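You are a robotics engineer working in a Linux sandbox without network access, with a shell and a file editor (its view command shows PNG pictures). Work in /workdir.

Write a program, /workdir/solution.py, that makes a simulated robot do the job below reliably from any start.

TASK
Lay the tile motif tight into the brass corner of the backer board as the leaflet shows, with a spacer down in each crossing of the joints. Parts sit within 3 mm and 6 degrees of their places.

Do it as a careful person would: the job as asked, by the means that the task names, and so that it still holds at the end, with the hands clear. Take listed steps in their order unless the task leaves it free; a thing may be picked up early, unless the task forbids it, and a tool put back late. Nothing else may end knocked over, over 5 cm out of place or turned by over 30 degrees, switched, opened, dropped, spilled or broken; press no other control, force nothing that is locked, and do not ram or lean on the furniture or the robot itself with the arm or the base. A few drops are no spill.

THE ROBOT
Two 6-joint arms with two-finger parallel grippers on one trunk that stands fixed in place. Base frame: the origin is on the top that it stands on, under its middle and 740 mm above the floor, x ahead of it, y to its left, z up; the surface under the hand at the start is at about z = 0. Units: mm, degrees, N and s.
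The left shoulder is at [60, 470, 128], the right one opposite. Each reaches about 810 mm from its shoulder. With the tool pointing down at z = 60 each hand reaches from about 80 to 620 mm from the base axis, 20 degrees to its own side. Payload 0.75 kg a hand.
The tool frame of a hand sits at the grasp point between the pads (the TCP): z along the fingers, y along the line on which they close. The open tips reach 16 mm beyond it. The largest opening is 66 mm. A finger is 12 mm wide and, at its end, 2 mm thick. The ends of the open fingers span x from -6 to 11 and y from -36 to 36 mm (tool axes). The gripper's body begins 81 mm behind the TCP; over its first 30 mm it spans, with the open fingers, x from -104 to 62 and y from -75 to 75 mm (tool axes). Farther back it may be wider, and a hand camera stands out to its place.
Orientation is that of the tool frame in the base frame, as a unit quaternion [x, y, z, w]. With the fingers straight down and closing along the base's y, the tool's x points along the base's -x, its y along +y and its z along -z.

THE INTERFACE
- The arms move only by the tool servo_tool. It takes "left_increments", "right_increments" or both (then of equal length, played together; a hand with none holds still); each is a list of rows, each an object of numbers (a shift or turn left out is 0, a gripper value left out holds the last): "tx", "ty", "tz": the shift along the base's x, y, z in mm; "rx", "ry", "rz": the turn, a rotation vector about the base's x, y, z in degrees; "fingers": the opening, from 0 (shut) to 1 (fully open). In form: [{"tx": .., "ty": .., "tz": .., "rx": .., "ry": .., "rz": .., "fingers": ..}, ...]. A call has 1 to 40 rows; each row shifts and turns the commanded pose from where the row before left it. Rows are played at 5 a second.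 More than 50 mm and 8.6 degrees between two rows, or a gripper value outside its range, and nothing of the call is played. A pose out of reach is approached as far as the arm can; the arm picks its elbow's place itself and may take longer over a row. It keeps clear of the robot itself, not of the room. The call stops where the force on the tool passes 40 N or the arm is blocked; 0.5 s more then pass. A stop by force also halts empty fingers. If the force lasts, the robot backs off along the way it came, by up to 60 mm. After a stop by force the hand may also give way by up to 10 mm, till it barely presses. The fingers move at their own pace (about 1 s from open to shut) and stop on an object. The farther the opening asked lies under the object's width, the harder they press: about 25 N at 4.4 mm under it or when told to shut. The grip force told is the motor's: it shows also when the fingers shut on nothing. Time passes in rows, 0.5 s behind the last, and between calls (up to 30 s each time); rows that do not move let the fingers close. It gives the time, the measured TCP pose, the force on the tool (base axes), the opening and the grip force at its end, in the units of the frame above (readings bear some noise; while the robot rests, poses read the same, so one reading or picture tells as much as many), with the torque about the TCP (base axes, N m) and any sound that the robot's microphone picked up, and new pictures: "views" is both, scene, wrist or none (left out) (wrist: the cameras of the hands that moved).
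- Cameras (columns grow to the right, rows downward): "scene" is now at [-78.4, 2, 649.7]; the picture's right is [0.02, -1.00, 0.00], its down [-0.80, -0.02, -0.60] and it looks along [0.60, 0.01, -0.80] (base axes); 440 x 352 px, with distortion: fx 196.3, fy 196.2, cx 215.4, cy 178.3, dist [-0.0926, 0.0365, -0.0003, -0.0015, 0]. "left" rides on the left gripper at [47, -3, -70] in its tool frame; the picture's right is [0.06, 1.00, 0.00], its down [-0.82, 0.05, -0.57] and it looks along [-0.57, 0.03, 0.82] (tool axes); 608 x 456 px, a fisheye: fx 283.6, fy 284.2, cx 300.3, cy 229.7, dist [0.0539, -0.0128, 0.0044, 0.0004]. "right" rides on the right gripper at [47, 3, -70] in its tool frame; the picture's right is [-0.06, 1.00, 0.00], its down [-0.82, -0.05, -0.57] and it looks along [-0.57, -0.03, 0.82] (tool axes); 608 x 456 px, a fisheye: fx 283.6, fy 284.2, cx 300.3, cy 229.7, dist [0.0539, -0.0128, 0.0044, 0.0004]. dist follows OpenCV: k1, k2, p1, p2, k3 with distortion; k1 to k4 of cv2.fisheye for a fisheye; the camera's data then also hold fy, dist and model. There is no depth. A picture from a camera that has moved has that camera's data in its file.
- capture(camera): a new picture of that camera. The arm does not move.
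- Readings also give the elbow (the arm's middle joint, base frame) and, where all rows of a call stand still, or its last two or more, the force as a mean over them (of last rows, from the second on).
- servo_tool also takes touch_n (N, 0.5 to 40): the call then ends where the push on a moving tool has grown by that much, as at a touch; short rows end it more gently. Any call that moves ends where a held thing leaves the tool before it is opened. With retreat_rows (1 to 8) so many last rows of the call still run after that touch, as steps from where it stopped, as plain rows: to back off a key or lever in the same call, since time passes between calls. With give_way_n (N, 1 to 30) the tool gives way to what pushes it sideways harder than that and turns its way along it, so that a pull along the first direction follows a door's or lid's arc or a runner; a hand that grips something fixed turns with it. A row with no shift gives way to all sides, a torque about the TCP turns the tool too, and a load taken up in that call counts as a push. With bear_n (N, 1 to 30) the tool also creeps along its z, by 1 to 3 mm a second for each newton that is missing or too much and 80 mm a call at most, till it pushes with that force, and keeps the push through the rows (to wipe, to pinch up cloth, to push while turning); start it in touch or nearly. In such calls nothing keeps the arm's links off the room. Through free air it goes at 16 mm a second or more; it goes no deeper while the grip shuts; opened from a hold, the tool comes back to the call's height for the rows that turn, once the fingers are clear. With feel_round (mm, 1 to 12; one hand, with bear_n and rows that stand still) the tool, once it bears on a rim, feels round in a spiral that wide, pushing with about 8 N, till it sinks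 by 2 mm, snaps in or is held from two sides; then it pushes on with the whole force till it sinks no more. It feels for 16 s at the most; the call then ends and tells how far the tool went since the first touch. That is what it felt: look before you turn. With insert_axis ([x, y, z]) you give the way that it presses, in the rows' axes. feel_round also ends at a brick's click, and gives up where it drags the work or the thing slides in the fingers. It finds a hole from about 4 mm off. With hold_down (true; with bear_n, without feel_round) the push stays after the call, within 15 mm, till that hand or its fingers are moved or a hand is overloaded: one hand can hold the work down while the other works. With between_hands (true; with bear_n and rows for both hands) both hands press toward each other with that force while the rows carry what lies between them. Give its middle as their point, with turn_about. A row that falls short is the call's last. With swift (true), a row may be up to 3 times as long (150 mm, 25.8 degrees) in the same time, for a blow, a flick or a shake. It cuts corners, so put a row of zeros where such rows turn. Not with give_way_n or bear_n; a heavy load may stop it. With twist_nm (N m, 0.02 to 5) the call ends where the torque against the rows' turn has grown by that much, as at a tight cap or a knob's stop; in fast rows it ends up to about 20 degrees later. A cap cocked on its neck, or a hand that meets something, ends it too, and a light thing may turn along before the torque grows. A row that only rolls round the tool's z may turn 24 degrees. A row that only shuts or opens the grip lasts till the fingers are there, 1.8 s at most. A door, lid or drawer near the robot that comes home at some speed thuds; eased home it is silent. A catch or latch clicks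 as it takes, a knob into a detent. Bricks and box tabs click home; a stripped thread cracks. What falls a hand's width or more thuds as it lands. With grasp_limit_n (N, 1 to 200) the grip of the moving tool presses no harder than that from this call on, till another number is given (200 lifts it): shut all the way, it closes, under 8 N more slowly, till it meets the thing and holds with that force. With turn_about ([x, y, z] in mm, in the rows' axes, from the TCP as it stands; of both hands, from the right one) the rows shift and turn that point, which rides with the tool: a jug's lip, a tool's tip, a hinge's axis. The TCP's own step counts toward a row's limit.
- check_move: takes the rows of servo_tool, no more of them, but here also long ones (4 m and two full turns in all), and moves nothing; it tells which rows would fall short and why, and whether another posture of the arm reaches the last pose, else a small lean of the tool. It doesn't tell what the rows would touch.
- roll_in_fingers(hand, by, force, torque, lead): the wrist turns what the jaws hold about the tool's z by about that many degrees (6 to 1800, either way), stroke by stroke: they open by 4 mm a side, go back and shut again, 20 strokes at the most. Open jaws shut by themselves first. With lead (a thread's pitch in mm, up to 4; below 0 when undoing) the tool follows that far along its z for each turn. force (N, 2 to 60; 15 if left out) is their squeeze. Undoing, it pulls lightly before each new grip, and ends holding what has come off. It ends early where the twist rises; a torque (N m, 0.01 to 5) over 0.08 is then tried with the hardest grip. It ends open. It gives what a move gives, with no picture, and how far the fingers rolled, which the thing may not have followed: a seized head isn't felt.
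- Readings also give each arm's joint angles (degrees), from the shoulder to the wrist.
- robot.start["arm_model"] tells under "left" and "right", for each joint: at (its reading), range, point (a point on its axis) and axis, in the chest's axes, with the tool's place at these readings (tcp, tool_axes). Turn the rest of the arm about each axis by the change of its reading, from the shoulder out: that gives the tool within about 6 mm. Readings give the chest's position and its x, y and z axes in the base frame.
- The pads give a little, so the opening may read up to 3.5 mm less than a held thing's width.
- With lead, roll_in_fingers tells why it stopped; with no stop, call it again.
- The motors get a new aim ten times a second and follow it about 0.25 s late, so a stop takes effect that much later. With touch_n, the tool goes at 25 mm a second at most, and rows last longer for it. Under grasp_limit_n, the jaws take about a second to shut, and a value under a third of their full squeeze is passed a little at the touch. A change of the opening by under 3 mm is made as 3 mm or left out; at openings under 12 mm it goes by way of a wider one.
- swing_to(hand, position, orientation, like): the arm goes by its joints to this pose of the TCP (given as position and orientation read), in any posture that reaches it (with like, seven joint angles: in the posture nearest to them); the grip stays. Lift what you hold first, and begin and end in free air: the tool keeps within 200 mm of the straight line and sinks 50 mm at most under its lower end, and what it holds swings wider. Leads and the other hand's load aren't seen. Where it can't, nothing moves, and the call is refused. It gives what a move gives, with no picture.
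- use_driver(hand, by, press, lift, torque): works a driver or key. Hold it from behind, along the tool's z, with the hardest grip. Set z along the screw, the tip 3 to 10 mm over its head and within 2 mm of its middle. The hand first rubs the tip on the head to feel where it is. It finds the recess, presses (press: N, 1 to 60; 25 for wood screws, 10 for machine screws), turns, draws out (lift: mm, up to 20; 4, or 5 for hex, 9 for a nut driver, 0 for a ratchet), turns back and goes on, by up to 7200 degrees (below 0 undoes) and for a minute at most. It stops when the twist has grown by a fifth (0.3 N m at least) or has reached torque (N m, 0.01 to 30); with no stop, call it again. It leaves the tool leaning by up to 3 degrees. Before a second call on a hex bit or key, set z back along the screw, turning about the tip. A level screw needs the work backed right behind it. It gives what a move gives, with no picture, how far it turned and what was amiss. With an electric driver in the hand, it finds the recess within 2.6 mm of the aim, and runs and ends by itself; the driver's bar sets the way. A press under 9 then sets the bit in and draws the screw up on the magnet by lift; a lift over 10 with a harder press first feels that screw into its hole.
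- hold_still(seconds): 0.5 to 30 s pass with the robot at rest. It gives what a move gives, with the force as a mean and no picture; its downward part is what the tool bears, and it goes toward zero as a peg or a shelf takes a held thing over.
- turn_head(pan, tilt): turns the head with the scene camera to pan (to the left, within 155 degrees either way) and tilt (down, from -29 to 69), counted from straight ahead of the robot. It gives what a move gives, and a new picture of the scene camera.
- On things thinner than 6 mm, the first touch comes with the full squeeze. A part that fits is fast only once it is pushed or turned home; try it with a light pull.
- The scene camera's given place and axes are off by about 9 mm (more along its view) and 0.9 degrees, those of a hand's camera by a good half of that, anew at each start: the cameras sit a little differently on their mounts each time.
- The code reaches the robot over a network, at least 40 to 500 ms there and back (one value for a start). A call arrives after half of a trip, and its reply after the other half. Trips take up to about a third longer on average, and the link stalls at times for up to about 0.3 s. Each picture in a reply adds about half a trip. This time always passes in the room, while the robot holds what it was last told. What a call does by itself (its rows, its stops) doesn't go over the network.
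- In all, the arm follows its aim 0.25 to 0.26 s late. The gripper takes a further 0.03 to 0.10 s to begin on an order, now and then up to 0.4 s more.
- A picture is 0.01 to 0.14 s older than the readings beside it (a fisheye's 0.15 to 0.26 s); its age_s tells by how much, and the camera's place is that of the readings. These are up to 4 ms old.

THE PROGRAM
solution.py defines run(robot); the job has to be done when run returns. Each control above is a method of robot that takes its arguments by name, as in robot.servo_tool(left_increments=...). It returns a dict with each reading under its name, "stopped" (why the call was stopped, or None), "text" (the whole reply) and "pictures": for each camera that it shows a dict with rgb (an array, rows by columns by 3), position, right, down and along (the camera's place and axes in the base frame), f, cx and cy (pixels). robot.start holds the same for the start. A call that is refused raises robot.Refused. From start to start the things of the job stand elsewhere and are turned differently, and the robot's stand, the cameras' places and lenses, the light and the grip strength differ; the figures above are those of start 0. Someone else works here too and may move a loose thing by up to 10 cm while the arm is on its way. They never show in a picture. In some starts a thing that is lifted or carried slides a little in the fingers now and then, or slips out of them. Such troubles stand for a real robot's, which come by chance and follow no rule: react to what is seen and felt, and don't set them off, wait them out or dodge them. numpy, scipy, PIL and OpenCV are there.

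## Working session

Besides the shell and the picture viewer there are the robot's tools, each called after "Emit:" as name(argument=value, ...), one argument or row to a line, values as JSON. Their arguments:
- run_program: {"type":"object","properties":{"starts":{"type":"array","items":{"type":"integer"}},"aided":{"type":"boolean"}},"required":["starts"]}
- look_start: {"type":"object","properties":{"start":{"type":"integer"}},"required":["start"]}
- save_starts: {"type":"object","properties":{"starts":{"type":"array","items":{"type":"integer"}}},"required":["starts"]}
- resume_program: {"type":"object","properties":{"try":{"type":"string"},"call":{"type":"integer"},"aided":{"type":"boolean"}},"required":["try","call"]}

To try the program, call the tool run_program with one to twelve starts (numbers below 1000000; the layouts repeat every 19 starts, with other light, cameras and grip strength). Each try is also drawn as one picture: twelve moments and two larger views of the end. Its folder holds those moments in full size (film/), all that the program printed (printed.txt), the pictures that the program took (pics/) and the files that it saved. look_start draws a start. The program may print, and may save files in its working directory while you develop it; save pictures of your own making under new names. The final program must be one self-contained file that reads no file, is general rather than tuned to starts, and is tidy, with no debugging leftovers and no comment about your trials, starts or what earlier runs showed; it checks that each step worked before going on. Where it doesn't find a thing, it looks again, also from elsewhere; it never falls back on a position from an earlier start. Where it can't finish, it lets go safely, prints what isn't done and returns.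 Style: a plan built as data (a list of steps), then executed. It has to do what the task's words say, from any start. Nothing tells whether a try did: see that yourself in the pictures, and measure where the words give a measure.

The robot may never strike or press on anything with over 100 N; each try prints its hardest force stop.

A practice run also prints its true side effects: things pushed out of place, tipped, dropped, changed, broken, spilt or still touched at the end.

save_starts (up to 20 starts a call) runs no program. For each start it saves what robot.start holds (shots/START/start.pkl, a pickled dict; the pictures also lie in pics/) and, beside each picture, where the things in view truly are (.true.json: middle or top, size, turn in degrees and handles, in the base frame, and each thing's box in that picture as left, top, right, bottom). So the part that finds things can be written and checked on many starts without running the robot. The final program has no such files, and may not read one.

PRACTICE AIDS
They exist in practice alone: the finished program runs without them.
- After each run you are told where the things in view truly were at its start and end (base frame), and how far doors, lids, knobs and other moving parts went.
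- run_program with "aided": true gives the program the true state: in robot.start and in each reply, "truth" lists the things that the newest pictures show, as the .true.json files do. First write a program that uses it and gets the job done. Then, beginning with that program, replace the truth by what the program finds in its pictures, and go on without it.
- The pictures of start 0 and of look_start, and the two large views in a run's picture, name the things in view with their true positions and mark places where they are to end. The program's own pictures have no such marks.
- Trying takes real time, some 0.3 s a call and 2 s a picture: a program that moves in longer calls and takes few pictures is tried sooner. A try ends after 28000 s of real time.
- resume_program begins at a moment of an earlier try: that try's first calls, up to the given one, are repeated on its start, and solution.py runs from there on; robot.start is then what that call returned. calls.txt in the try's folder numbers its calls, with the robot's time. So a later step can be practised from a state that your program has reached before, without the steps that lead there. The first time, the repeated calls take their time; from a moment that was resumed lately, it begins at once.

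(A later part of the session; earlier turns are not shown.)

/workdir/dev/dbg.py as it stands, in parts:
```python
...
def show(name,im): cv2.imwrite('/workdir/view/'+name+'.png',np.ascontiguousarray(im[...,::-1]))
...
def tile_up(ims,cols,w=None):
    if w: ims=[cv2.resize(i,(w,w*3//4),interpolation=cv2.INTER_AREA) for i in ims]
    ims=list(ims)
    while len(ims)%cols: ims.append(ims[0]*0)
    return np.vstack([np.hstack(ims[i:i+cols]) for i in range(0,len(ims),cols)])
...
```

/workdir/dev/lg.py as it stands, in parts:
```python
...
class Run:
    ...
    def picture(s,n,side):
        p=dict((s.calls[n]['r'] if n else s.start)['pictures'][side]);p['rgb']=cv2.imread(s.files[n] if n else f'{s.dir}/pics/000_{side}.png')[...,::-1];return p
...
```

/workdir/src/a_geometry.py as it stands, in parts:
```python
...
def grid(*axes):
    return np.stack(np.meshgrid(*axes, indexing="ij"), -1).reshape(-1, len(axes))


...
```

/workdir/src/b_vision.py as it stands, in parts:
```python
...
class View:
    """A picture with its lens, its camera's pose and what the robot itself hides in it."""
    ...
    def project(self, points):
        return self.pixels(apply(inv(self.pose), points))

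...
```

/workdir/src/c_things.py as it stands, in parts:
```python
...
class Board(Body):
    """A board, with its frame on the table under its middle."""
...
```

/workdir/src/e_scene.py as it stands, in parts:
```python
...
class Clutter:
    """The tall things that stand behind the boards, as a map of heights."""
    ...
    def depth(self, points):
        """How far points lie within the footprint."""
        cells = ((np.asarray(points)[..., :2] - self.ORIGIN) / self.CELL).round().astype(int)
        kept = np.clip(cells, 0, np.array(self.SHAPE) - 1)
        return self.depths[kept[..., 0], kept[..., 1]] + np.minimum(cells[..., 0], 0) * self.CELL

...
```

```bash
cd /workdir; python3 dev/lg.py tr 008:0 14 19;echo; python3 dev/lg.py tr 008:0 32 40; echo; python3 dev/lg.py tr 008:0 58 75; echo ...; python3 dev/lg.py tr 008:0 143 147; echo; python3 dev/lg.py tr 008:1 14 25; python3 - <<'E'
exec(open('/workdir/dev/lg.py').read().split('if __name__')[0])
ims=[]
for s in (0,1,6,10):
    R=Run('008:%d'%s);n=[n for n,l in R.calls.items() if l['name']=='capture'][0];p=R.picture(n,'scene');v=View(p);st=R.states[n][0]['state']
    B=[Board(st['boards'][0],110,110,26,'grey'),Board(st['boards'][1],115,140,12,'wood'),Board(st['boards'][2],115,140,24,'wood')];c=Clutter(v,B)
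    print(s,[([x for x in range(350,700,5) if c.depth(np.array([x,y]))>0]+[0])[0] for y in range(-300,451,50)])
    im=cv2.resize(np.clip(v.rgb,0,255).astype('uint8'),None,fx=2,fy=2,interpolation=cv2.INTER_CUBIC)
    P=grid(np.arange(300,740,5.),np.arange(-590,590,5.),[0.]);d=c.depth(P)
    for u in v.project(P[(d>0)&(d<6)]): cv2.circle(im,tuple((u*2).astype(int)),1,(255,0,255),-1)
    ims.append(im[130:480,140:740])
show('a',tile_up(ims,2))
E
```

```text
14 r cruise r10 o66.1 g0 F(-3 -3 -1) tip(37.8 249.5 72.1) B52/52 co/l(41.6 245.2 33.4) y-0.5 t0.1 0/138
15 r take_tile r5 o66.1 g0 F(1 -0 3) tip(42.6 246.3 40.6) B18/18 co/l(41.5 245.3 33.1) y-0.3 t0.5 169/171
16 r close_on r5 o66.1 g0 F(0 0 3) 
17 r close_on r2 o49.0 g24 F(-1 1 7) 
18 r close_on r7 o6.1 g0 F(-1 1 -1) tip(40.2 246.6 59.3) B18/18 co/r(40.0 246.6 66.4) y-0.1 t0.2 169/171
   !! the right arm stopped short: stopped in row 7 (right hand): the held thing left the tool; the commanded pose is now the measured one
19 r recover r6 o0.0 g18 F(0 1 -4) 

32 r close_on r5 o66.1 g0 F(1 0 2) 
33 r close_on r2 o49.0 g25 F(-0 0 7) 
34 r close_on r7 o49.0 g25 F(-1 1 -4) tip(40.1 248.9 58.4) B39/39 co/r(40.6 249.2 65.2) y0.6 t1.5 144/163
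35 r cruise r16 o49.0 g25 F(-5 -7 -1) tip(-48.4 49.4 58.2) B167/196 co/r(-47.7 49.8 64.5) y-1.2 t3.0 107/161
36 r reach r6 o49.0 g25 F(-5 -6 -1) tip(-49.5 46.0 42.1) B120/161 co/r(-49.5 46.7 49.7) y-0.9 t1.9 115/161
37 r reach r5 o49.0 g25 F(-6 -7 2) tip(-49.5 44.2 31.7) B90/160 co/r(-49.6 45.1 39.7) y-0.7 t1.4 104/160
38 r reach r3 o49.0 g25 F(2 2 7) tip(-49.4 43.4 31.7) B96/170 co/r(-49.4 44.3 39.4) y-0.3 t1.4 92/159
39 r reach r3 o49.0 g25 F(5 5 10) tip(-49.0 43.6 29.0) B90/166 co/r(-49.0 44.5 36.7) y-0.1 t1.7 75/157
   !! a corner part has slipped
40 r recover r6 o49.0 g24 F(1 -1 -4) 

58 r close_on r3 o66.1 g0 F(-4 -2 -1) 
59 r close_on r2 o49.0 g25 F(-4 -2 0) 
60 r close_on r7 o49.0 g25 F(-0 -0 -4) tip(-28.9 245.3 59.3) B30/30 co/r(-28.4 245.4 66.0) y25.8 t0.7 115/162
61 r cruise r14 o49.0 g25 F(-5 -6 -1) tip(-43.6 50.0 60.4) B57/68 co/r(-43.3 51.3 65.1) y0.3 t1.2 148/161
62 r reach r6 o49.0 g25 F(0 1 1) tip(-45.3 47.3 44.2) B76/77 co/r(-45.1 48.8 48.6) y0.2 t0.7 137/161
63 r reach r5 o49.0 g25 F(-0 0 2) tip(-45.5 48.5 31.7) B75/75 co/r(-45.3 49.9 36.2) y0.0 t0.3 136/160
64 r let_go r2 o52.9 g0 F(-1 -2 2) 
65 r let_go r8 o52.9 g0 F(0 0 -3) tip(-44.9 50.0 52.4) B92/103 co/l(-45.3 48.6 34.9) y-0.8 t0.1 156/162
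66 r cruise r6 o66.1 g0 F(1 2 2) tip(-49.0 49.0 50.9) B109/117 co/b(-44.8 47.8 36.0) y-0.7 t0.0 153/166
67 r push_tile r5 o66.1 g0 F(2 2 1) 
68 r look r1 o66.1 g0 F(2 3 2) tip(-46.6 47.1 39.0) B110/113 co/b(-44.4 47.7 36.0) y-0.5 t0.0 138/180
69 r push_tile r2 o39.1 g0 F(1 3 1) tip(-45.3 46.5 37.9) B76/77 co/b(-52.3 47.5 36.0) y0.3 t0.0 133/150
70 r push_tile r2 o35.1 g0 F(-1 0 2) tip(-44.4 48.1 36.4) B72/72 co/b(-52.8 47.5 36.0) y0.4 t0.0 121/147
71 r push_tile r2 o39.1 g0 F(0 1 0) 
72 r push_tile r2 o32.6 g1 F(-0 2 1) tip(-42.0 46.0 37.6) B71/73 co/b(-52.4 46.6 36.0) y0.2 t0.0 129/145
73 r push_tile r2 o27.4 g2 F(-4 -1 0) tip(-39.5 45.7 37.2) B68/72 co/b(-52.4 46.3 36.0) y0.5 t0.0 120/137
74 r push_tile r2 o33.3 g0 F(-0 -0 0) 
75 r push_tile r5 o33.3 g0 F(1 2 -3) 
...
143 l push_tile r6 o66.1 g0 F(2 -5 8) 
144 l push_tile r3 o66.1 g0 F(1 -6 9) 
145 l push_tile r3 o65.9 g0 F(1 -3 6) 
146 l push_tile r3 o65.9 g0 F(3 -5 7) 
147 l push_tile r3 o65.9 g0 F(2 -4 7) tip(-50.2 55.7 40.8) B97/108 co/b(-52.2 52.3 36.0) y0.4 t0.0 133/144
   !! a finger does not get down behind a tile

14 l take_tile r5 o66.0 g0 F(-1 -1 3) tip(-378.8 -99.6 31.1) B0/0 co/l(-379.0 -99.1 20.9) y-2.9 t0.4 163/168
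15 l close_on r6 o66.0 g0 F(0 -1 3) 
16 l close_on r2 o48.8 g33 F(-0 -2 8) 
17 l close_on r7 o48.8 g33 F(1 -1 -5) tip(-380.0 -100.2 47.5) B0/0 co/l(-379.6 -100.5 54.2) y-2.9 t0.4 152/159
18 l cruise r19 o48.8 g33 F(2 -2 2) tip(-43.4 49.0 59.3) B54/64 co/l(-43.6 48.6 65.9) y-0.1 t0.4 137/159
19 l reach r6 o48.8 g34 F(1 -3 1) tip(-43.0 50.0 46.6) B51/67 co/l(-43.4 49.5 53.2) y-0.1 t1.3 137/159
20 l reach r3 o48.8 g33 F(3 -3 2) tip(-44.7 49.2 39.0) B47/68 co/l(-45.0 48.9 45.5) y0.0 t1.3 137/159
21 l reach r3 o48.8 g33 F(-4 6 -2) tip(-44.2 49.1 41.6) B44/69 co/l(-43.8 51.6 45.8) y0.1 t1.3 131/154
22 l reach r3 o48.8 g33 F(-2 5 -2) tip(-44.7 46.8 45.3) B48/66 co/l(-44.9 46.3 51.8) y-0.2 t0.6 136/159
23 l reach r3 o48.8 g33 F(1 -4 0) tip(-44.6 48.3 41.7) B52/71 co/l(-44.2 50.8 45.9) y0.2 t0.8 132/155
24 l reach r3 o48.8 g33 F(-4 6 -3) tip(-44.8 46.1 47.1) B45/54 co/l(-45.0 45.7 53.7) y0.1 t0.1 138/159
   !! a corner part does not get to its place
25 l recover r6 o48.8 g33 F(-0 0 -5) 
0 [0, 0, 0, 490, 490, 490, 490, 490, 490, 0, 530, 530, 530, 530, 530, 530]
1 [0, 0, 575, 490, 450, 450, 450, 480, 480, 0, 510, 505, 505, 515, 515, 515]
6 [0, 0, 0, 695, 445, 445, 445, 445, 445, 445, 695, 470, 465, 465, 480, 480]
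10 [680, 675, 490, 430, 425, 420, 415, 415, 475, 475, 470, 470, 635, 615, 625, 645]
```

View /workdir/view/a.png

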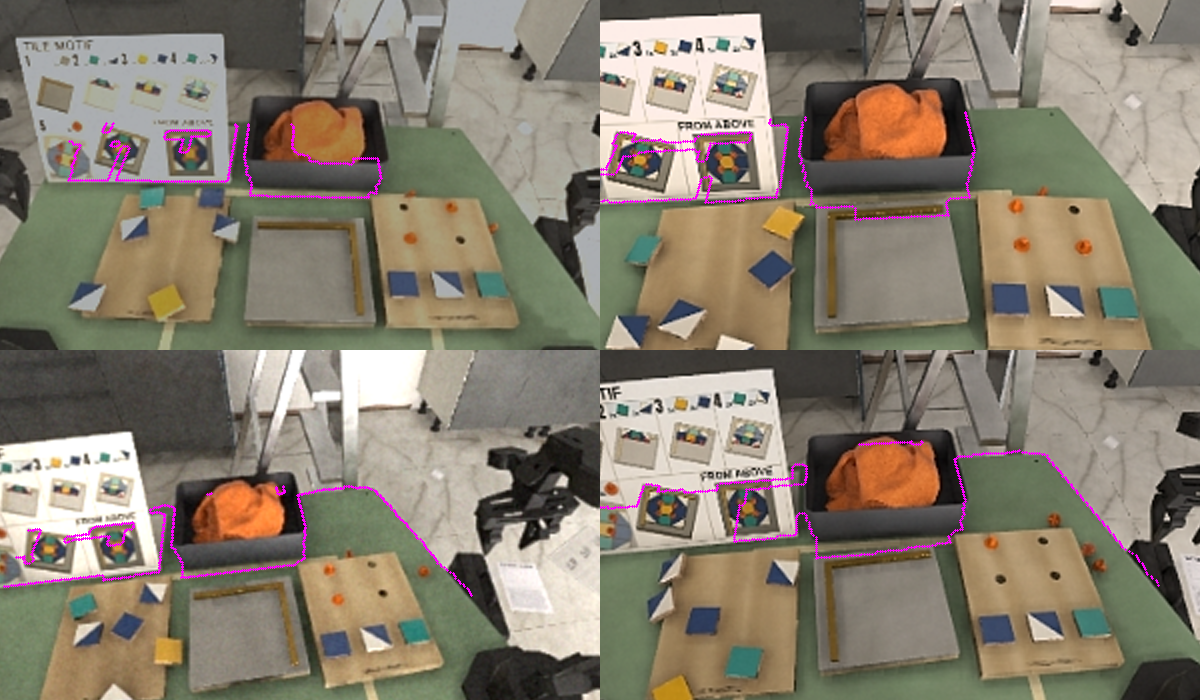

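```bash
cd /workdir; ls; ls src dev; wc -l src/*.py
```

```text
dev
pics
runs
shots
solution.py
src
start0
view
dev:
an1.py
an10.py
an11.py
an12.py
an13.py
an14.py
an15.py
an16.py
an17.py
an2.py
an3.py
an4.py
an5.py
an6.py
an7.py
an8.py
an9.py
build.py
cal.pkl
crop.py
dbg.py
exp7.py
handeye.pkl
harness.py
kin.py
lg.py
lib0.py
lib1.py
mock.py
mon.py
mont.py
t1.py
t2.py
t3.py
t4.py
t5.py
t6.py
v0.py

src:
a_geometry.py
b_vision.py
c_things.py
d_arm.py
e_scene.py
f_work.py
g_plan.py
  123 src/a_geometry.py
  405 src/b_vision.py
  216 src/c_things.py
  292 src/d_arm.py
  319 src/e_scene.py
  475 src/f_work.py
   34 src/g_plan.py
 1864 total
```

```bash
cd /workdir; cat src/a_geometry.py src/b_vision.py
```

```text
"""Lays a 3 x 3 tile motif into the brass corner of a backer board and sets its four spacers.

Everything is found by fitting the known shapes of the parts to camera pictures. The same fits
calibrate the arms, whose readings are a few degrees off. Units: mm and degrees, base frame.
"""
import itertools

import cv2
import numpy as np
from scipy.optimize import linear_sum_assignment
from scipy.spatial.transform import Rotation

# ---------------------------------------------------------------------------------- geometry

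UP = np.array([0.0, 0.0, 1.0])
RAD = np.pi / 180


def unit(v):
    v = np.asarray(v, float)
    return v / (np.linalg.norm(v, axis=-1, keepdims=True) + 1e-12)


def wrap(angle, period=360.0):
    return (angle + period / 2) % period - period / 2


def rot_x(a):
    c, s = np.cos(a * RAD), np.sin(a * RAD)
    return np.array([[1.0, 0, 0], [0, c, -s], [0, s, c]])


def rot_y(a):
    c, s = np.cos(a * RAD), np.sin(a * RAD)
    return np.array([[c, 0, s], [0, 1.0, 0], [-s, 0, c]])


def rot_z(a):
    c, s = np.cos(a * RAD), np.sin(a * RAD)
    return np.array([[c, -s, 0], [s, c, 0], [0, 0, 1.0]])


def rot_of(vector):
    return cv2.Rodrigues(np.asarray(vector, float) * RAD)[0]


def vector_of(rot):
    return Rotation.from_matrix(rot).as_rotvec() / RAD


def pose(position=(0, 0, 0), rot=None):
    out = np.eye(4)
    out[:3, 3] = position
    if rot is not None:
        out[:3, :3] = rot
    return out


def inv(frame):
    return pose(-frame[:3, :3].T @ frame[:3, 3], frame[:3, :3].T)


def apply(frame, points):
    return np.asarray(points, float) @ frame[:3, :3].T + frame[:3, 3]


def shifted(frame, by):
    return pose(frame[:3, 3] + by, frame[:3, :3])


def from_twist(twist):
    return pose(twist[:3], rot_of(twist[3:]))


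def to_twist(frame):
    return np.r_[frame[:3, 3], vector_of(frame[:3, :3])]


def step_between(a, b):
    """The shift and the turn, both in base axes, that take pose a to pose b."""
    return np.r_[b[:3, 3] - a[:3, 3], vector_of(b[:3, :3] @ a[:3, :3].T)]


def stepped(frame, step):
    return pose(frame[:3, 3] + step[:3], rot_of(step[3:]) @ frame[:3, :3])


def yaw_of(frame):
    return np.arctan2(frame[1, 0] - frame[0, 1], frame[0, 0] + frame[1, 1]) / RAD


def tilt_of(frame):
    return np.arccos(np.clip(frame[2, 2], -1, 1)) / RAD


def flat(x, y, z, yaw):
    return pose((x, y, z), rot_z(yaw))


def pointing_down(yaw, lean=0.0):
    """Tool axes: the hand camera faces along yaw, and the fingers lean that way by lean."""
    return rot_z(yaw) @ rot_y(180 - lean)


def grid(*axes):
    return np.stack(np.meshgrid(*axes, indexing="ij"), -1).reshape(-1, len(axes))


def box_distance(points, low, high):
    """Signed distance of points from an axis-aligned box."""
    d = np.maximum(np.asarray(low) - points, points - np.asarray(high))
    return np.linalg.norm(np.maximum(d, 0), axis=-1) + np.minimum(d.max(-1), 0)


def box_hides(eye, points, low, high):
    """Whether an axis-aligned box lies between the eye and each of the points."""
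    ray = points - eye
    ray = np.where(np.abs(ray) < 1e-9, 1e-9, ray)
    a, b = (np.asarray(low) - eye) / ray, (np.asarray(high) - eye) / ray
    near, far = np.minimum(a, b).max(-1), np.maximum(a, b).min(-1)
    return (near < far) & (far > 0) & (near < 1 - 0.5 / np.linalg.norm(ray, axis=-1))


# ---------------------------------------------------------------------------------- pictures

TABLE_RGB = np.array([115.0, 130.0, 100.0])


def above(x, level, soft):
    return np.clip((x - level) / (2 * soft) + 0.5, 0, 1)


def below(x, level, soft):
    return 1 - above(x, level, soft)


# How well a colour fits each class, from r = log(R/G), b = log(B/G) and the brightness l,
# in a picture that is balanced on the green of the table.
COLOURS = {
    "blue": lambda r, b, l: above(b - r, 0.26, 0.08) * above(b, 0.1, 0.06) * above(r, -0.6, 0.1),
    "teal": lambda r, b, l: below(r, -0.36, 0.1) * below(b, 0.1, 0.08) * above(b - r, 0.1, 0.1),
    "yellow": lambda r, b, l: below(b, -0.68, 0.12) * below(r, 0.5, 0.08) * above(r, 0.03, 0.05)
    * below(b + 1.3 * r, -0.3, 0.12),
    "orange": lambda r, b, l: above(r, 0.54, 0.1) * below(b, -0.35, 0.15),
    "green": lambda r, b, l: below(r, -0.035, 0.03) * above(r, -0.35, 0.08) * below(b, -0.1, 0.05),
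    "wood": lambda r, b, l: above(r, 0.09, 0.03) * below(r, 0.48, 0.08) * below(b, -0.22, 0.05)
    * above(b + 1.3 * r, -0.35, 0.12),
    "grey": lambda r, b, l: neutral(r, b) * above(l, 0.55, 0.15) * below(l, 1.75, 0.2),
    "white": lambda r, b, l: neutral(r, b) * above(l, 1.3, 0.2),
    "dark": lambda r, b, l: below(np.hypot(r - 0.03, b + 0.04), 0.2, 0.08) * below(l, 0.85, 0.2),
}


def neutral(r, b):
    return below(np.abs(r - 0.04), 0.09, 0.04) * below(np.abs(b + 0.07), 0.16, 0.05)


def colour_fit(name, rgb):
    c = np.log(rgb + 8)
    return COLOURS[name](c[..., 0] - c[..., 1], c[..., 2] - c[..., 1], rgb[..., 1] / TABLE_RGB[1])


class View:
    """A picture with its lens, its camera's pose and what the robot itself hides in it."""

    def __init__(self, picture, gain=None):
        self.focal = np.array([picture["f"], picture["fy"]])
        self.middle = np.array([picture["cx"], picture["cy"]])
        self.dist = np.asarray(picture["dist"], float)
        self.fisheye = picture["model"] == "fisheye"
        axes = np.array([picture["right"], picture["down"], picture["along"]], float).T
        self.pose = pose(picture["position"], Rotation.from_matrix(axes).as_matrix())
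        raw = np.asarray(picture["rgb"], np.float32)[..., :3]
        self.gain = self.balance(raw, gain)
        self.rgb = (raw * self.gain).astype(np.float32)
        self.hidden = np.zeros(raw.shape[:2], np.float32)
        if self.fisheye:
            self.hidden[:] = 1
            cv2.circle(self.hidden, tuple(int(v) for v in self.middle), 312, 0, -1)
        self.maps = {}

    @staticmethod
    def balance(raw, earlier):
        c = raw[::3, ::3].reshape(-1, 3) + 1
        r, b = np.log(c[:, 0] / c[:, 1]), np.log(c[:, 2] / c[:, 1])
        table = c[(r < -0.04) & (r > -0.3) & (b < -0.14) & (b > -0.5) & (c[:, 1] > 45)]
        if earlier is not None and len(table) < 3000:
            return earlier
        if len(table) < 30:
            return np.ones(3)
        hue = np.median(table / table[:, 1:2], axis=0)
        return TABLE_RGB / (hue * np.percentile(table[:, 1], 60))

    def colour(self, name, blur=1):
        """How well each pixel fits a colour class."""
        if (name, blur) not in self.maps:
            self.maps[name, blur] = (colour_fit(name, self.rgb).astype(np.float32) if blur == 1
                                     else cv2.blur(self.colour(name), (blur, blur)))
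        return self.maps[name, blur]

    def pixels(self, p):
        """Pixels of points given in the camera's frame."""
        k = self.dist
        if self.fisheye:
            radius = np.hypot(p[..., 0], p[..., 1]) + 1e-9
            angle = np.arctan2(radius, p[..., 2])
            s = angle * angle
            bent = angle * (1 + s * (k[0] + s * (k[1] + s * (k[2] + s * k[3]))))
            return p[..., :2] * (bent / radius)[..., None] * self.focal + self.middle
        depth = np.maximum(p[..., 2], 1.0)
        x, y = np.clip(p[..., 0] / depth, -3, 3), np.clip(p[..., 1] / depth, -3, 3)
        s = x * x + y * y
        g = 1 + s * (k[0] + s * (k[1] + s * k[4]))
        bent = np.stack([x * g + 2 * k[2] * x * y + k[3] * (s + 2 * x * x),
                         y * g + k[2] * (s + 2 * y * y) + 2 * k[3] * x * y], -1)
        return bent * self.focal + self.middle

    @property
    def eye(self):
        return self.pose[:3, 3]

    def scale_at(self, point):
        """Pixels to the millimetre at a point."""
        return self.focal[0] / np.linalg.norm(point - self.eye)

    def project(self, points):
        return self.pixels(apply(inv(self.pose), points))

    def rays(self, pixels):
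        """Unit directions of pixels in the base frame."""
        d = (np.asarray(pixels, float).reshape(-1, 2) - self.middle) / self.focal
        if self.fisheye:
            k, bent = self.dist, np.linalg.norm(d, axis=1) + 1e-9
            angle = bent
            for _ in range(8):
                s = angle * angle
                angle = bent / (1 + s * (k[0] + s * (k[1] + s * (k[2] + s * k[3]))))
            local = np.c_[d * (np.sin(angle) / bent)[:, None], np.cos(angle)]
        else:
            local = np.c_[d, np.ones(len(d))]
            for _ in range(12):
                local[:, :2] += d - (self.pixels(local) - self.middle) / self.focal
        return unit(local) @ self.pose[:3, :3].T

    def on_plane(self, pixels, height):
        rays = self.rays(pixels)
        reach = (height - self.pose[2, 3]) / np.minimum(rays[:, 2], -0.02)
        return self.pose[:3, 3] + rays * reach[:, None]

    @staticmethod
    def sample(image, pixels, outside=0.0):
        uv = np.asarray(pixels, np.float32)
        if not uv.size:
            return np.zeros(uv.shape[:-1] + image.shape[2:])
        rows = uv.reshape(-1, uv.shape[-2], 2)
        out = cv2.remap(image, rows[..., 0], rows[..., 1], cv2.INTER_LINEAR,
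                        borderMode=cv2.BORDER_CONSTANT, borderValue=(outside,) * 3)
        return out.reshape(uv.shape[:-1] + image.shape[2:])

    def shows(self, pixels):
        return self.sample(self.hidden, pixels, 1.0) < 0.05

    def hide(self, points, margin=2):
        """Masks the convex hull of points."""
        hull = cv2.convexHull(np.clip(self.project(points), -999, 1999).astype(np.float32))
        hull = hull.round().astype(np.int32)
        cv2.fillConvexPoly(self.hidden, hull, 1)
        cv2.polylines(self.hidden, [hull], True, 1, 2 * margin + 1)


# ---------------------------------------------------------------------------------- edge fits

class Body:
    """A rigid thing, which may ride on a parent.

    sigma is how far a fit may shift and turn it, in the parent's axes.
    """

    boxes = ()

    def __init__(self, frame, parent=None):
        self.parent = parent
        self.pose = frame
        self.sigma = np.zeros(6)
        self.spread = np.full(6, 99.0)
        self.seen = self.expected = self.match = 0
        self.sides = {}

    @property
    def pose(self):
        return self.local if self.parent is None else self.parent.pose @ self.local

    @pose.setter
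    def pose(self, frame):
        self.local = frame if self.parent is None else inv(self.parent.pose) @ frame

    @property
    def position(self):
        return self.pose[:3, 3]

    @property
    def share(self):
        """The part of its expected edges that the last fit found."""
        return self.seen / max(self.expected, 1)

    def ride_on(self, parent):
        frame = self.pose
        self.parent = parent
        self.pose = frame

    def lines(self, eye):
        """The edges seen from the eye: (from, to, inward direction, colour within, name)."""
        return []

    def samples(self, view):
        """Own points along the edges, their pixels, outward normals, colours and edge names."""
        frame = self.pose
        a, b, within, colours, names = map(np.array, zip(*self.lines(apply(inv(frame), view.eye))))
        ends = view.project(apply(frame, [a, (a + b) / 2, b]))
        length = np.linalg.norm(np.diff(ends, axis=0), axis=2).sum(0)
        counts = np.clip(length / 4, 3, 45).astype(int)
        margins = np.minimum(0.3, 3 / np.maximum(length, 1))
        along = np.concatenate([np.linspace(m, 1 - m, n) for m, n in zip(margins, counts)])
        line = np.repeat(np.arange(len(a)), counts)
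        points = a[line] + along[:, None] * (b - a)[line]
        uv, ahead, inside = view.project(
            apply(frame, [points, points + 0.1 * unit(b - a)[line], points + 0.1 * within[line]]))
        normal = unit(ahead - uv)[:, ::-1] * (1, -1)
        normal *= -np.sign((normal * (inside - uv)).sum(1))[:, None]
        return points, uv, normal, colours[line], names[line]

    def distance(self, points):
        local = apply(inv(self.pose), points)
        return np.min([box_distance(local, *box) for box in self.boxes], axis=0)

    def hides(self, eye, points):
        to_local = inv(self.pose)
        eye, points = apply(to_local, eye), apply(to_local, points)
        return np.any([box_hides(eye, points, *box) for box in self.boxes], axis=0)


def rectangle(half_x, half_y):
    return [(-half_x, -half_y), (half_x, -half_y), (half_x, half_y), (-half_x, half_y)]


def outline(eye, corners, top, foot, colours, grazing=0.0):
    """Silhouette lines of an upright prism whose corners run anticlockwise.

    The foot of a face that is seen at a slope under grazing is left out.
    """
    lines = []
    colours = [colours] * len(corners) if isinstance(colours, str) else colours
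    for i, (a, b) in enumerate(zip(corners, corners[1:] + corners[:1])):
        inward = unit([a[1] - b[1], b[0] - a[0], 0])
        outside = (a - eye[:2]) @ inward[:2]
        if not 0 < outside < grazing * (eye[2] - foot):
            z = foot if outside > 0 else top
            lines.append(((*a, z), (*b, z), inward, colours[i], str(i)))
    return lines


def edge_samples(view, body, others=()):
    """The samples of a body's edges that nothing hides."""
    samples = body.samples(view)
    points, uv, normal = samples[:3]
    keep = view.shows(uv + 2 * normal) & view.shows(uv - 2 * normal)
    lifted = apply(body.pose, points) + UP * 0.7
    for other in others:
        if other is not body:
            keep &= ~other.hides(view.eye, lifted)
    return [values[keep] for values in samples]


def match_edges(view, uv, normal, colours, window):
    """Looks along each normal for the border of the colour within. Gives offsets and weights."""
    if not len(uv):
        return np.zeros(0), np.zeros(0)
    pad = 4
    offsets = np.arange(-window - pad, window + pad + 1)
    at = uv[:, None] + offsets[None, :, None] * normal[:, None]
    side = np.c_[normal[:, 1], -normal[:, 0]][:, None] * 1.2
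    rgb = sum(view.sample(view.rgb, at + k * side) for k in (-1, 0, 1)) / 3
    count = 2 * window + 1

    def part(values, k):
        return values[:, pad + k:pad + k + count]

    inner, outer = (part(rgb, -2) + part(rgb, -3)) / 2, (part(rgb, 2) + part(rgb, 3)) / 2
    change = np.linalg.norm(np.log(inner + 15) - np.log(outer + 15), axis=-1)
    way = unit(inner - outer)
    slope = [((part(rgb, k - 1) - part(rgb, k + 1)) * way).sum(-1) for k in (-1, 0, 1)]
    score = above(change, 0.22, 0.14) * ((slope[1] >= slope[0]) & (slope[1] > slope[2]))
    score *= np.clip(slope[1] / (np.linalg.norm(inner - outer, axis=-1) + 1e-6), 0, 0.7) / 0.7
    free = view.shows(at)
    score *= part(free, -2) & part(free, 2)
    for name in set(colours):
        rows = colours == name
        alike = colour_fit(name, outer[rows])
        brighter = inner[rows][..., 1] > outer[rows][..., 1]
        if name == "white":
            alike = np.where(brighter, 0.3 * alike, 1.0)
        elif name in ("wood", "grey"):
            alike = np.where(inner[rows][..., 1] > 1.25 * outer[rows][..., 1], 0.3 * alike, alike)
        elif name == "dark":
            alike = np.where(brighter, alike, 0.3 * alike)
        score[rows] *= colour_fit(name, inner[rows]) * (1 - 0.9 * alike)
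    best = (score * np.exp(-0.5 * (offsets[pad:-pad] / (window + 0.5)) ** 2)).argmax(1)
    rows = np.arange(len(uv))
    before, peak, after = (s[rows, best] for s in slope)
    fine = np.clip(0.5 * (before - after) / np.minimum(before - 2 * peak + after, -1e-6), -1, 1)
    return best - window + fine, above(score[rows, best], 0.25, 0.15)


def fit(view, bodies, windows, blockers=(), prior=None, pivot=None, guess=()):
    """Moves the bodies, and with a prior also the camera, onto the picture's edges.

    prior is the covariance of the camera's step about the pivot and of the first bodies' steps,
    and guess what these begin as. Gives all the steps and their covariance.
    """
    pivot = view.eye.copy() if pivot is None else pivot
    doubt = np.diag(np.concatenate([np.zeros(6)] + [b.sigma for b in bodies]) ** 2)
    if prior is not None:
        doubt[:len(prior), :len(prior)] = prior
    belief = np.linalg.inv(doubt + 1e-8 * np.eye(len(doubt)))
    first, first_camera = [b.local for b in bodies], view.pose
    state = np.r_[guess, np.zeros(len(doubt) - len(guess))].reshape(-1, 6)

    def take_steps():
        view.pose = pose(pivot) @ from_twist(state[0]) @ pose(-pivot) @ first_camera
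        for moved, frame, step in zip(bodies, first, state[1:]):
            moved.local = stepped(frame, step)

    take_steps()
    for window in windows:
        matches = []
        for body in bodies:
            points, uv, normal, colours, names = edge_samples(view, body, [*bodies, *blockers])
            offset, weight = match_edges(view, uv, normal, colours, window)
            alike = names[:, None] == names
            matches.append((points, uv + offset[:, None] * normal, normal, weight, names, alike))
        for scale in np.maximum(window * np.array([1.0, 0.6, 0.35, 0.2]), 0.6):
            stiffness, pull = belief.copy(), -belief @ state.ravel()
            for body, (points, target, normal, weight, names, alike) in zip(bodies, matches):
                world = apply(body.pose, points)
                local = apply(inv(view.pose), world)
                uv = view.pixels(local)
                miss = ((target - uv) * normal).sum(1)
                slope = ((view.pixels(local + 0.01 * np.eye(3)[:, None]) - uv) * normal).sum(2).T
                slope = slope @ view.pose[:3, :3].T / 0.01
                rows = np.zeros((len(points),) + state.shape)
                rows[:, 0] = -np.c_[slope, np.cross(world - pivot - state[0, :3], slope) * RAD]
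                mover = body
                while mover in bodies:
                    axes = np.eye(3) if mover.parent is None else mover.parent.pose[:3, :3]
                    turn = np.cross(world - mover.position, slope) * RAD
                    rows[:, 1 + bodies.index(mover)] = np.c_[slope @ axes, turn @ axes]
                    mover = mover.parent
                rows = rows.reshape(len(points), state.size)
                w = weight / (1 + (miss / scale) ** 2) ** 2
                w /= 0.3 + 0.03 * (alike @ w) + 0.1 * scale ** 2
                stiffness += rows.T @ (rows * w[:, None])
                pull += rows.T @ (miss * w)
                good = (weight > 0.3) & (np.abs(miss) < 1.2)
                body.seen, body.expected = int(good.sum()), len(points)
                body.sides = {name: int(good[names == name].sum()) for name in set(names)}
            state += np.linalg.solve(stiffness, pull).reshape(state.shape)
            take_steps()
    covariance = np.linalg.inv(stiffness)
    for body, spread in zip(bodies, np.sqrt(np.diag(covariance)).reshape(-1, 6)[1:]):
        body.spread = spread
    return state.ravel(), covariance


def contrast(view, at, normal, colours, reach):
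    """How much better each sample's colour fits within its edge than outside, and if it shows."""
    inner, outer = at - normal * reach, at + normal * reach
    gain = np.zeros(at.shape[:-1])
    for name in set(colours):
        rows, image = colours == name, view.colour(name, int(reach) | 1)
        gain[:, rows] = view.sample(image, inner[:, rows]) - view.sample(image, outer[:, rows])
    shown = view.shows(inner) & view.shows(outer)
    return gain * shown, shown


def gathered(view, bodies, blockers, count):
    """About so many samples of the bodies' edges: base-frame points, normals and colours."""
    samples = [edge_samples(view, body, [*bodies, *blockers]) for body in bodies]
    points = np.vstack([apply(body.pose, own[0]) for body, own in zip(bodies, samples)])
    some = slice(None, None, max(len(points) // count, 1))
    return [points[some]] + [np.concatenate([own[k] for own in samples])[some] for k in (2, 3)]


def search(view, bodies, frames, span, step, blockers=()):
    """Tries the first body, with its riders, at these poses, each shifted level by up to span.

    Gives the best pose near each of them, the best first.
    """
    first, found = bodies[0].local, []
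    steps = np.arange(-round(span / step), round(span / step) + 1) * step
    shifts = grid(steps, steps, [0.0])
    for frame in frames:
        bodies[0].pose = frame
        points, normal, colours = gathered(view, bodies, blockers, 40 * len(bodies))
        score = np.zeros(1)
        if len(points) >= 8:
            reach = max(step * view.scale_at(frame[:3, 3]), 1.5)
            gain, shown = contrast(view, view.project(points + shifts[:, None]), normal, colours, reach)
            score = gain.sum(1) / (shown.sum(1) + 10)
        found.append((score.max(), shifted(frame, shifts[score.argmax()])))
    bodies[0].local = first
    return [frame for _, frame in sorted(found, key=lambda pair: -pair[0])]


def align(view, bodies, prior, pivot):
    """Draws steps of the camera about the pivot, and gives those that suit the picture best."""
    points, normal, colours = gathered(view, bodies, (), 150)
    chance, belief = np.random.default_rng(0), np.linalg.inv(prior)
    best = np.zeros((1, 6))
    for spread, reach in ((1.2, 12), (0.5, 7), (0.25, 4), (0.12, 3)):
        steps = chance.multivariate_normal(np.zeros(6), prior * spread ** 2, 1500)
        steps += best[np.arange(len(steps)) % len(best)]
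        rots = Rotation.from_rotvec(steps[:, 3:] * RAD).as_matrix()
        at = view.project((points - pivot - steps[:, None, :3]) @ rots + pivot)
        score = contrast(view, at, normal, colours, reach)[0].sum(1) - ((steps @ belief) * steps).sum(1) / 2
        best = steps[np.argsort(-score)[:10]]
    return best[0]
```

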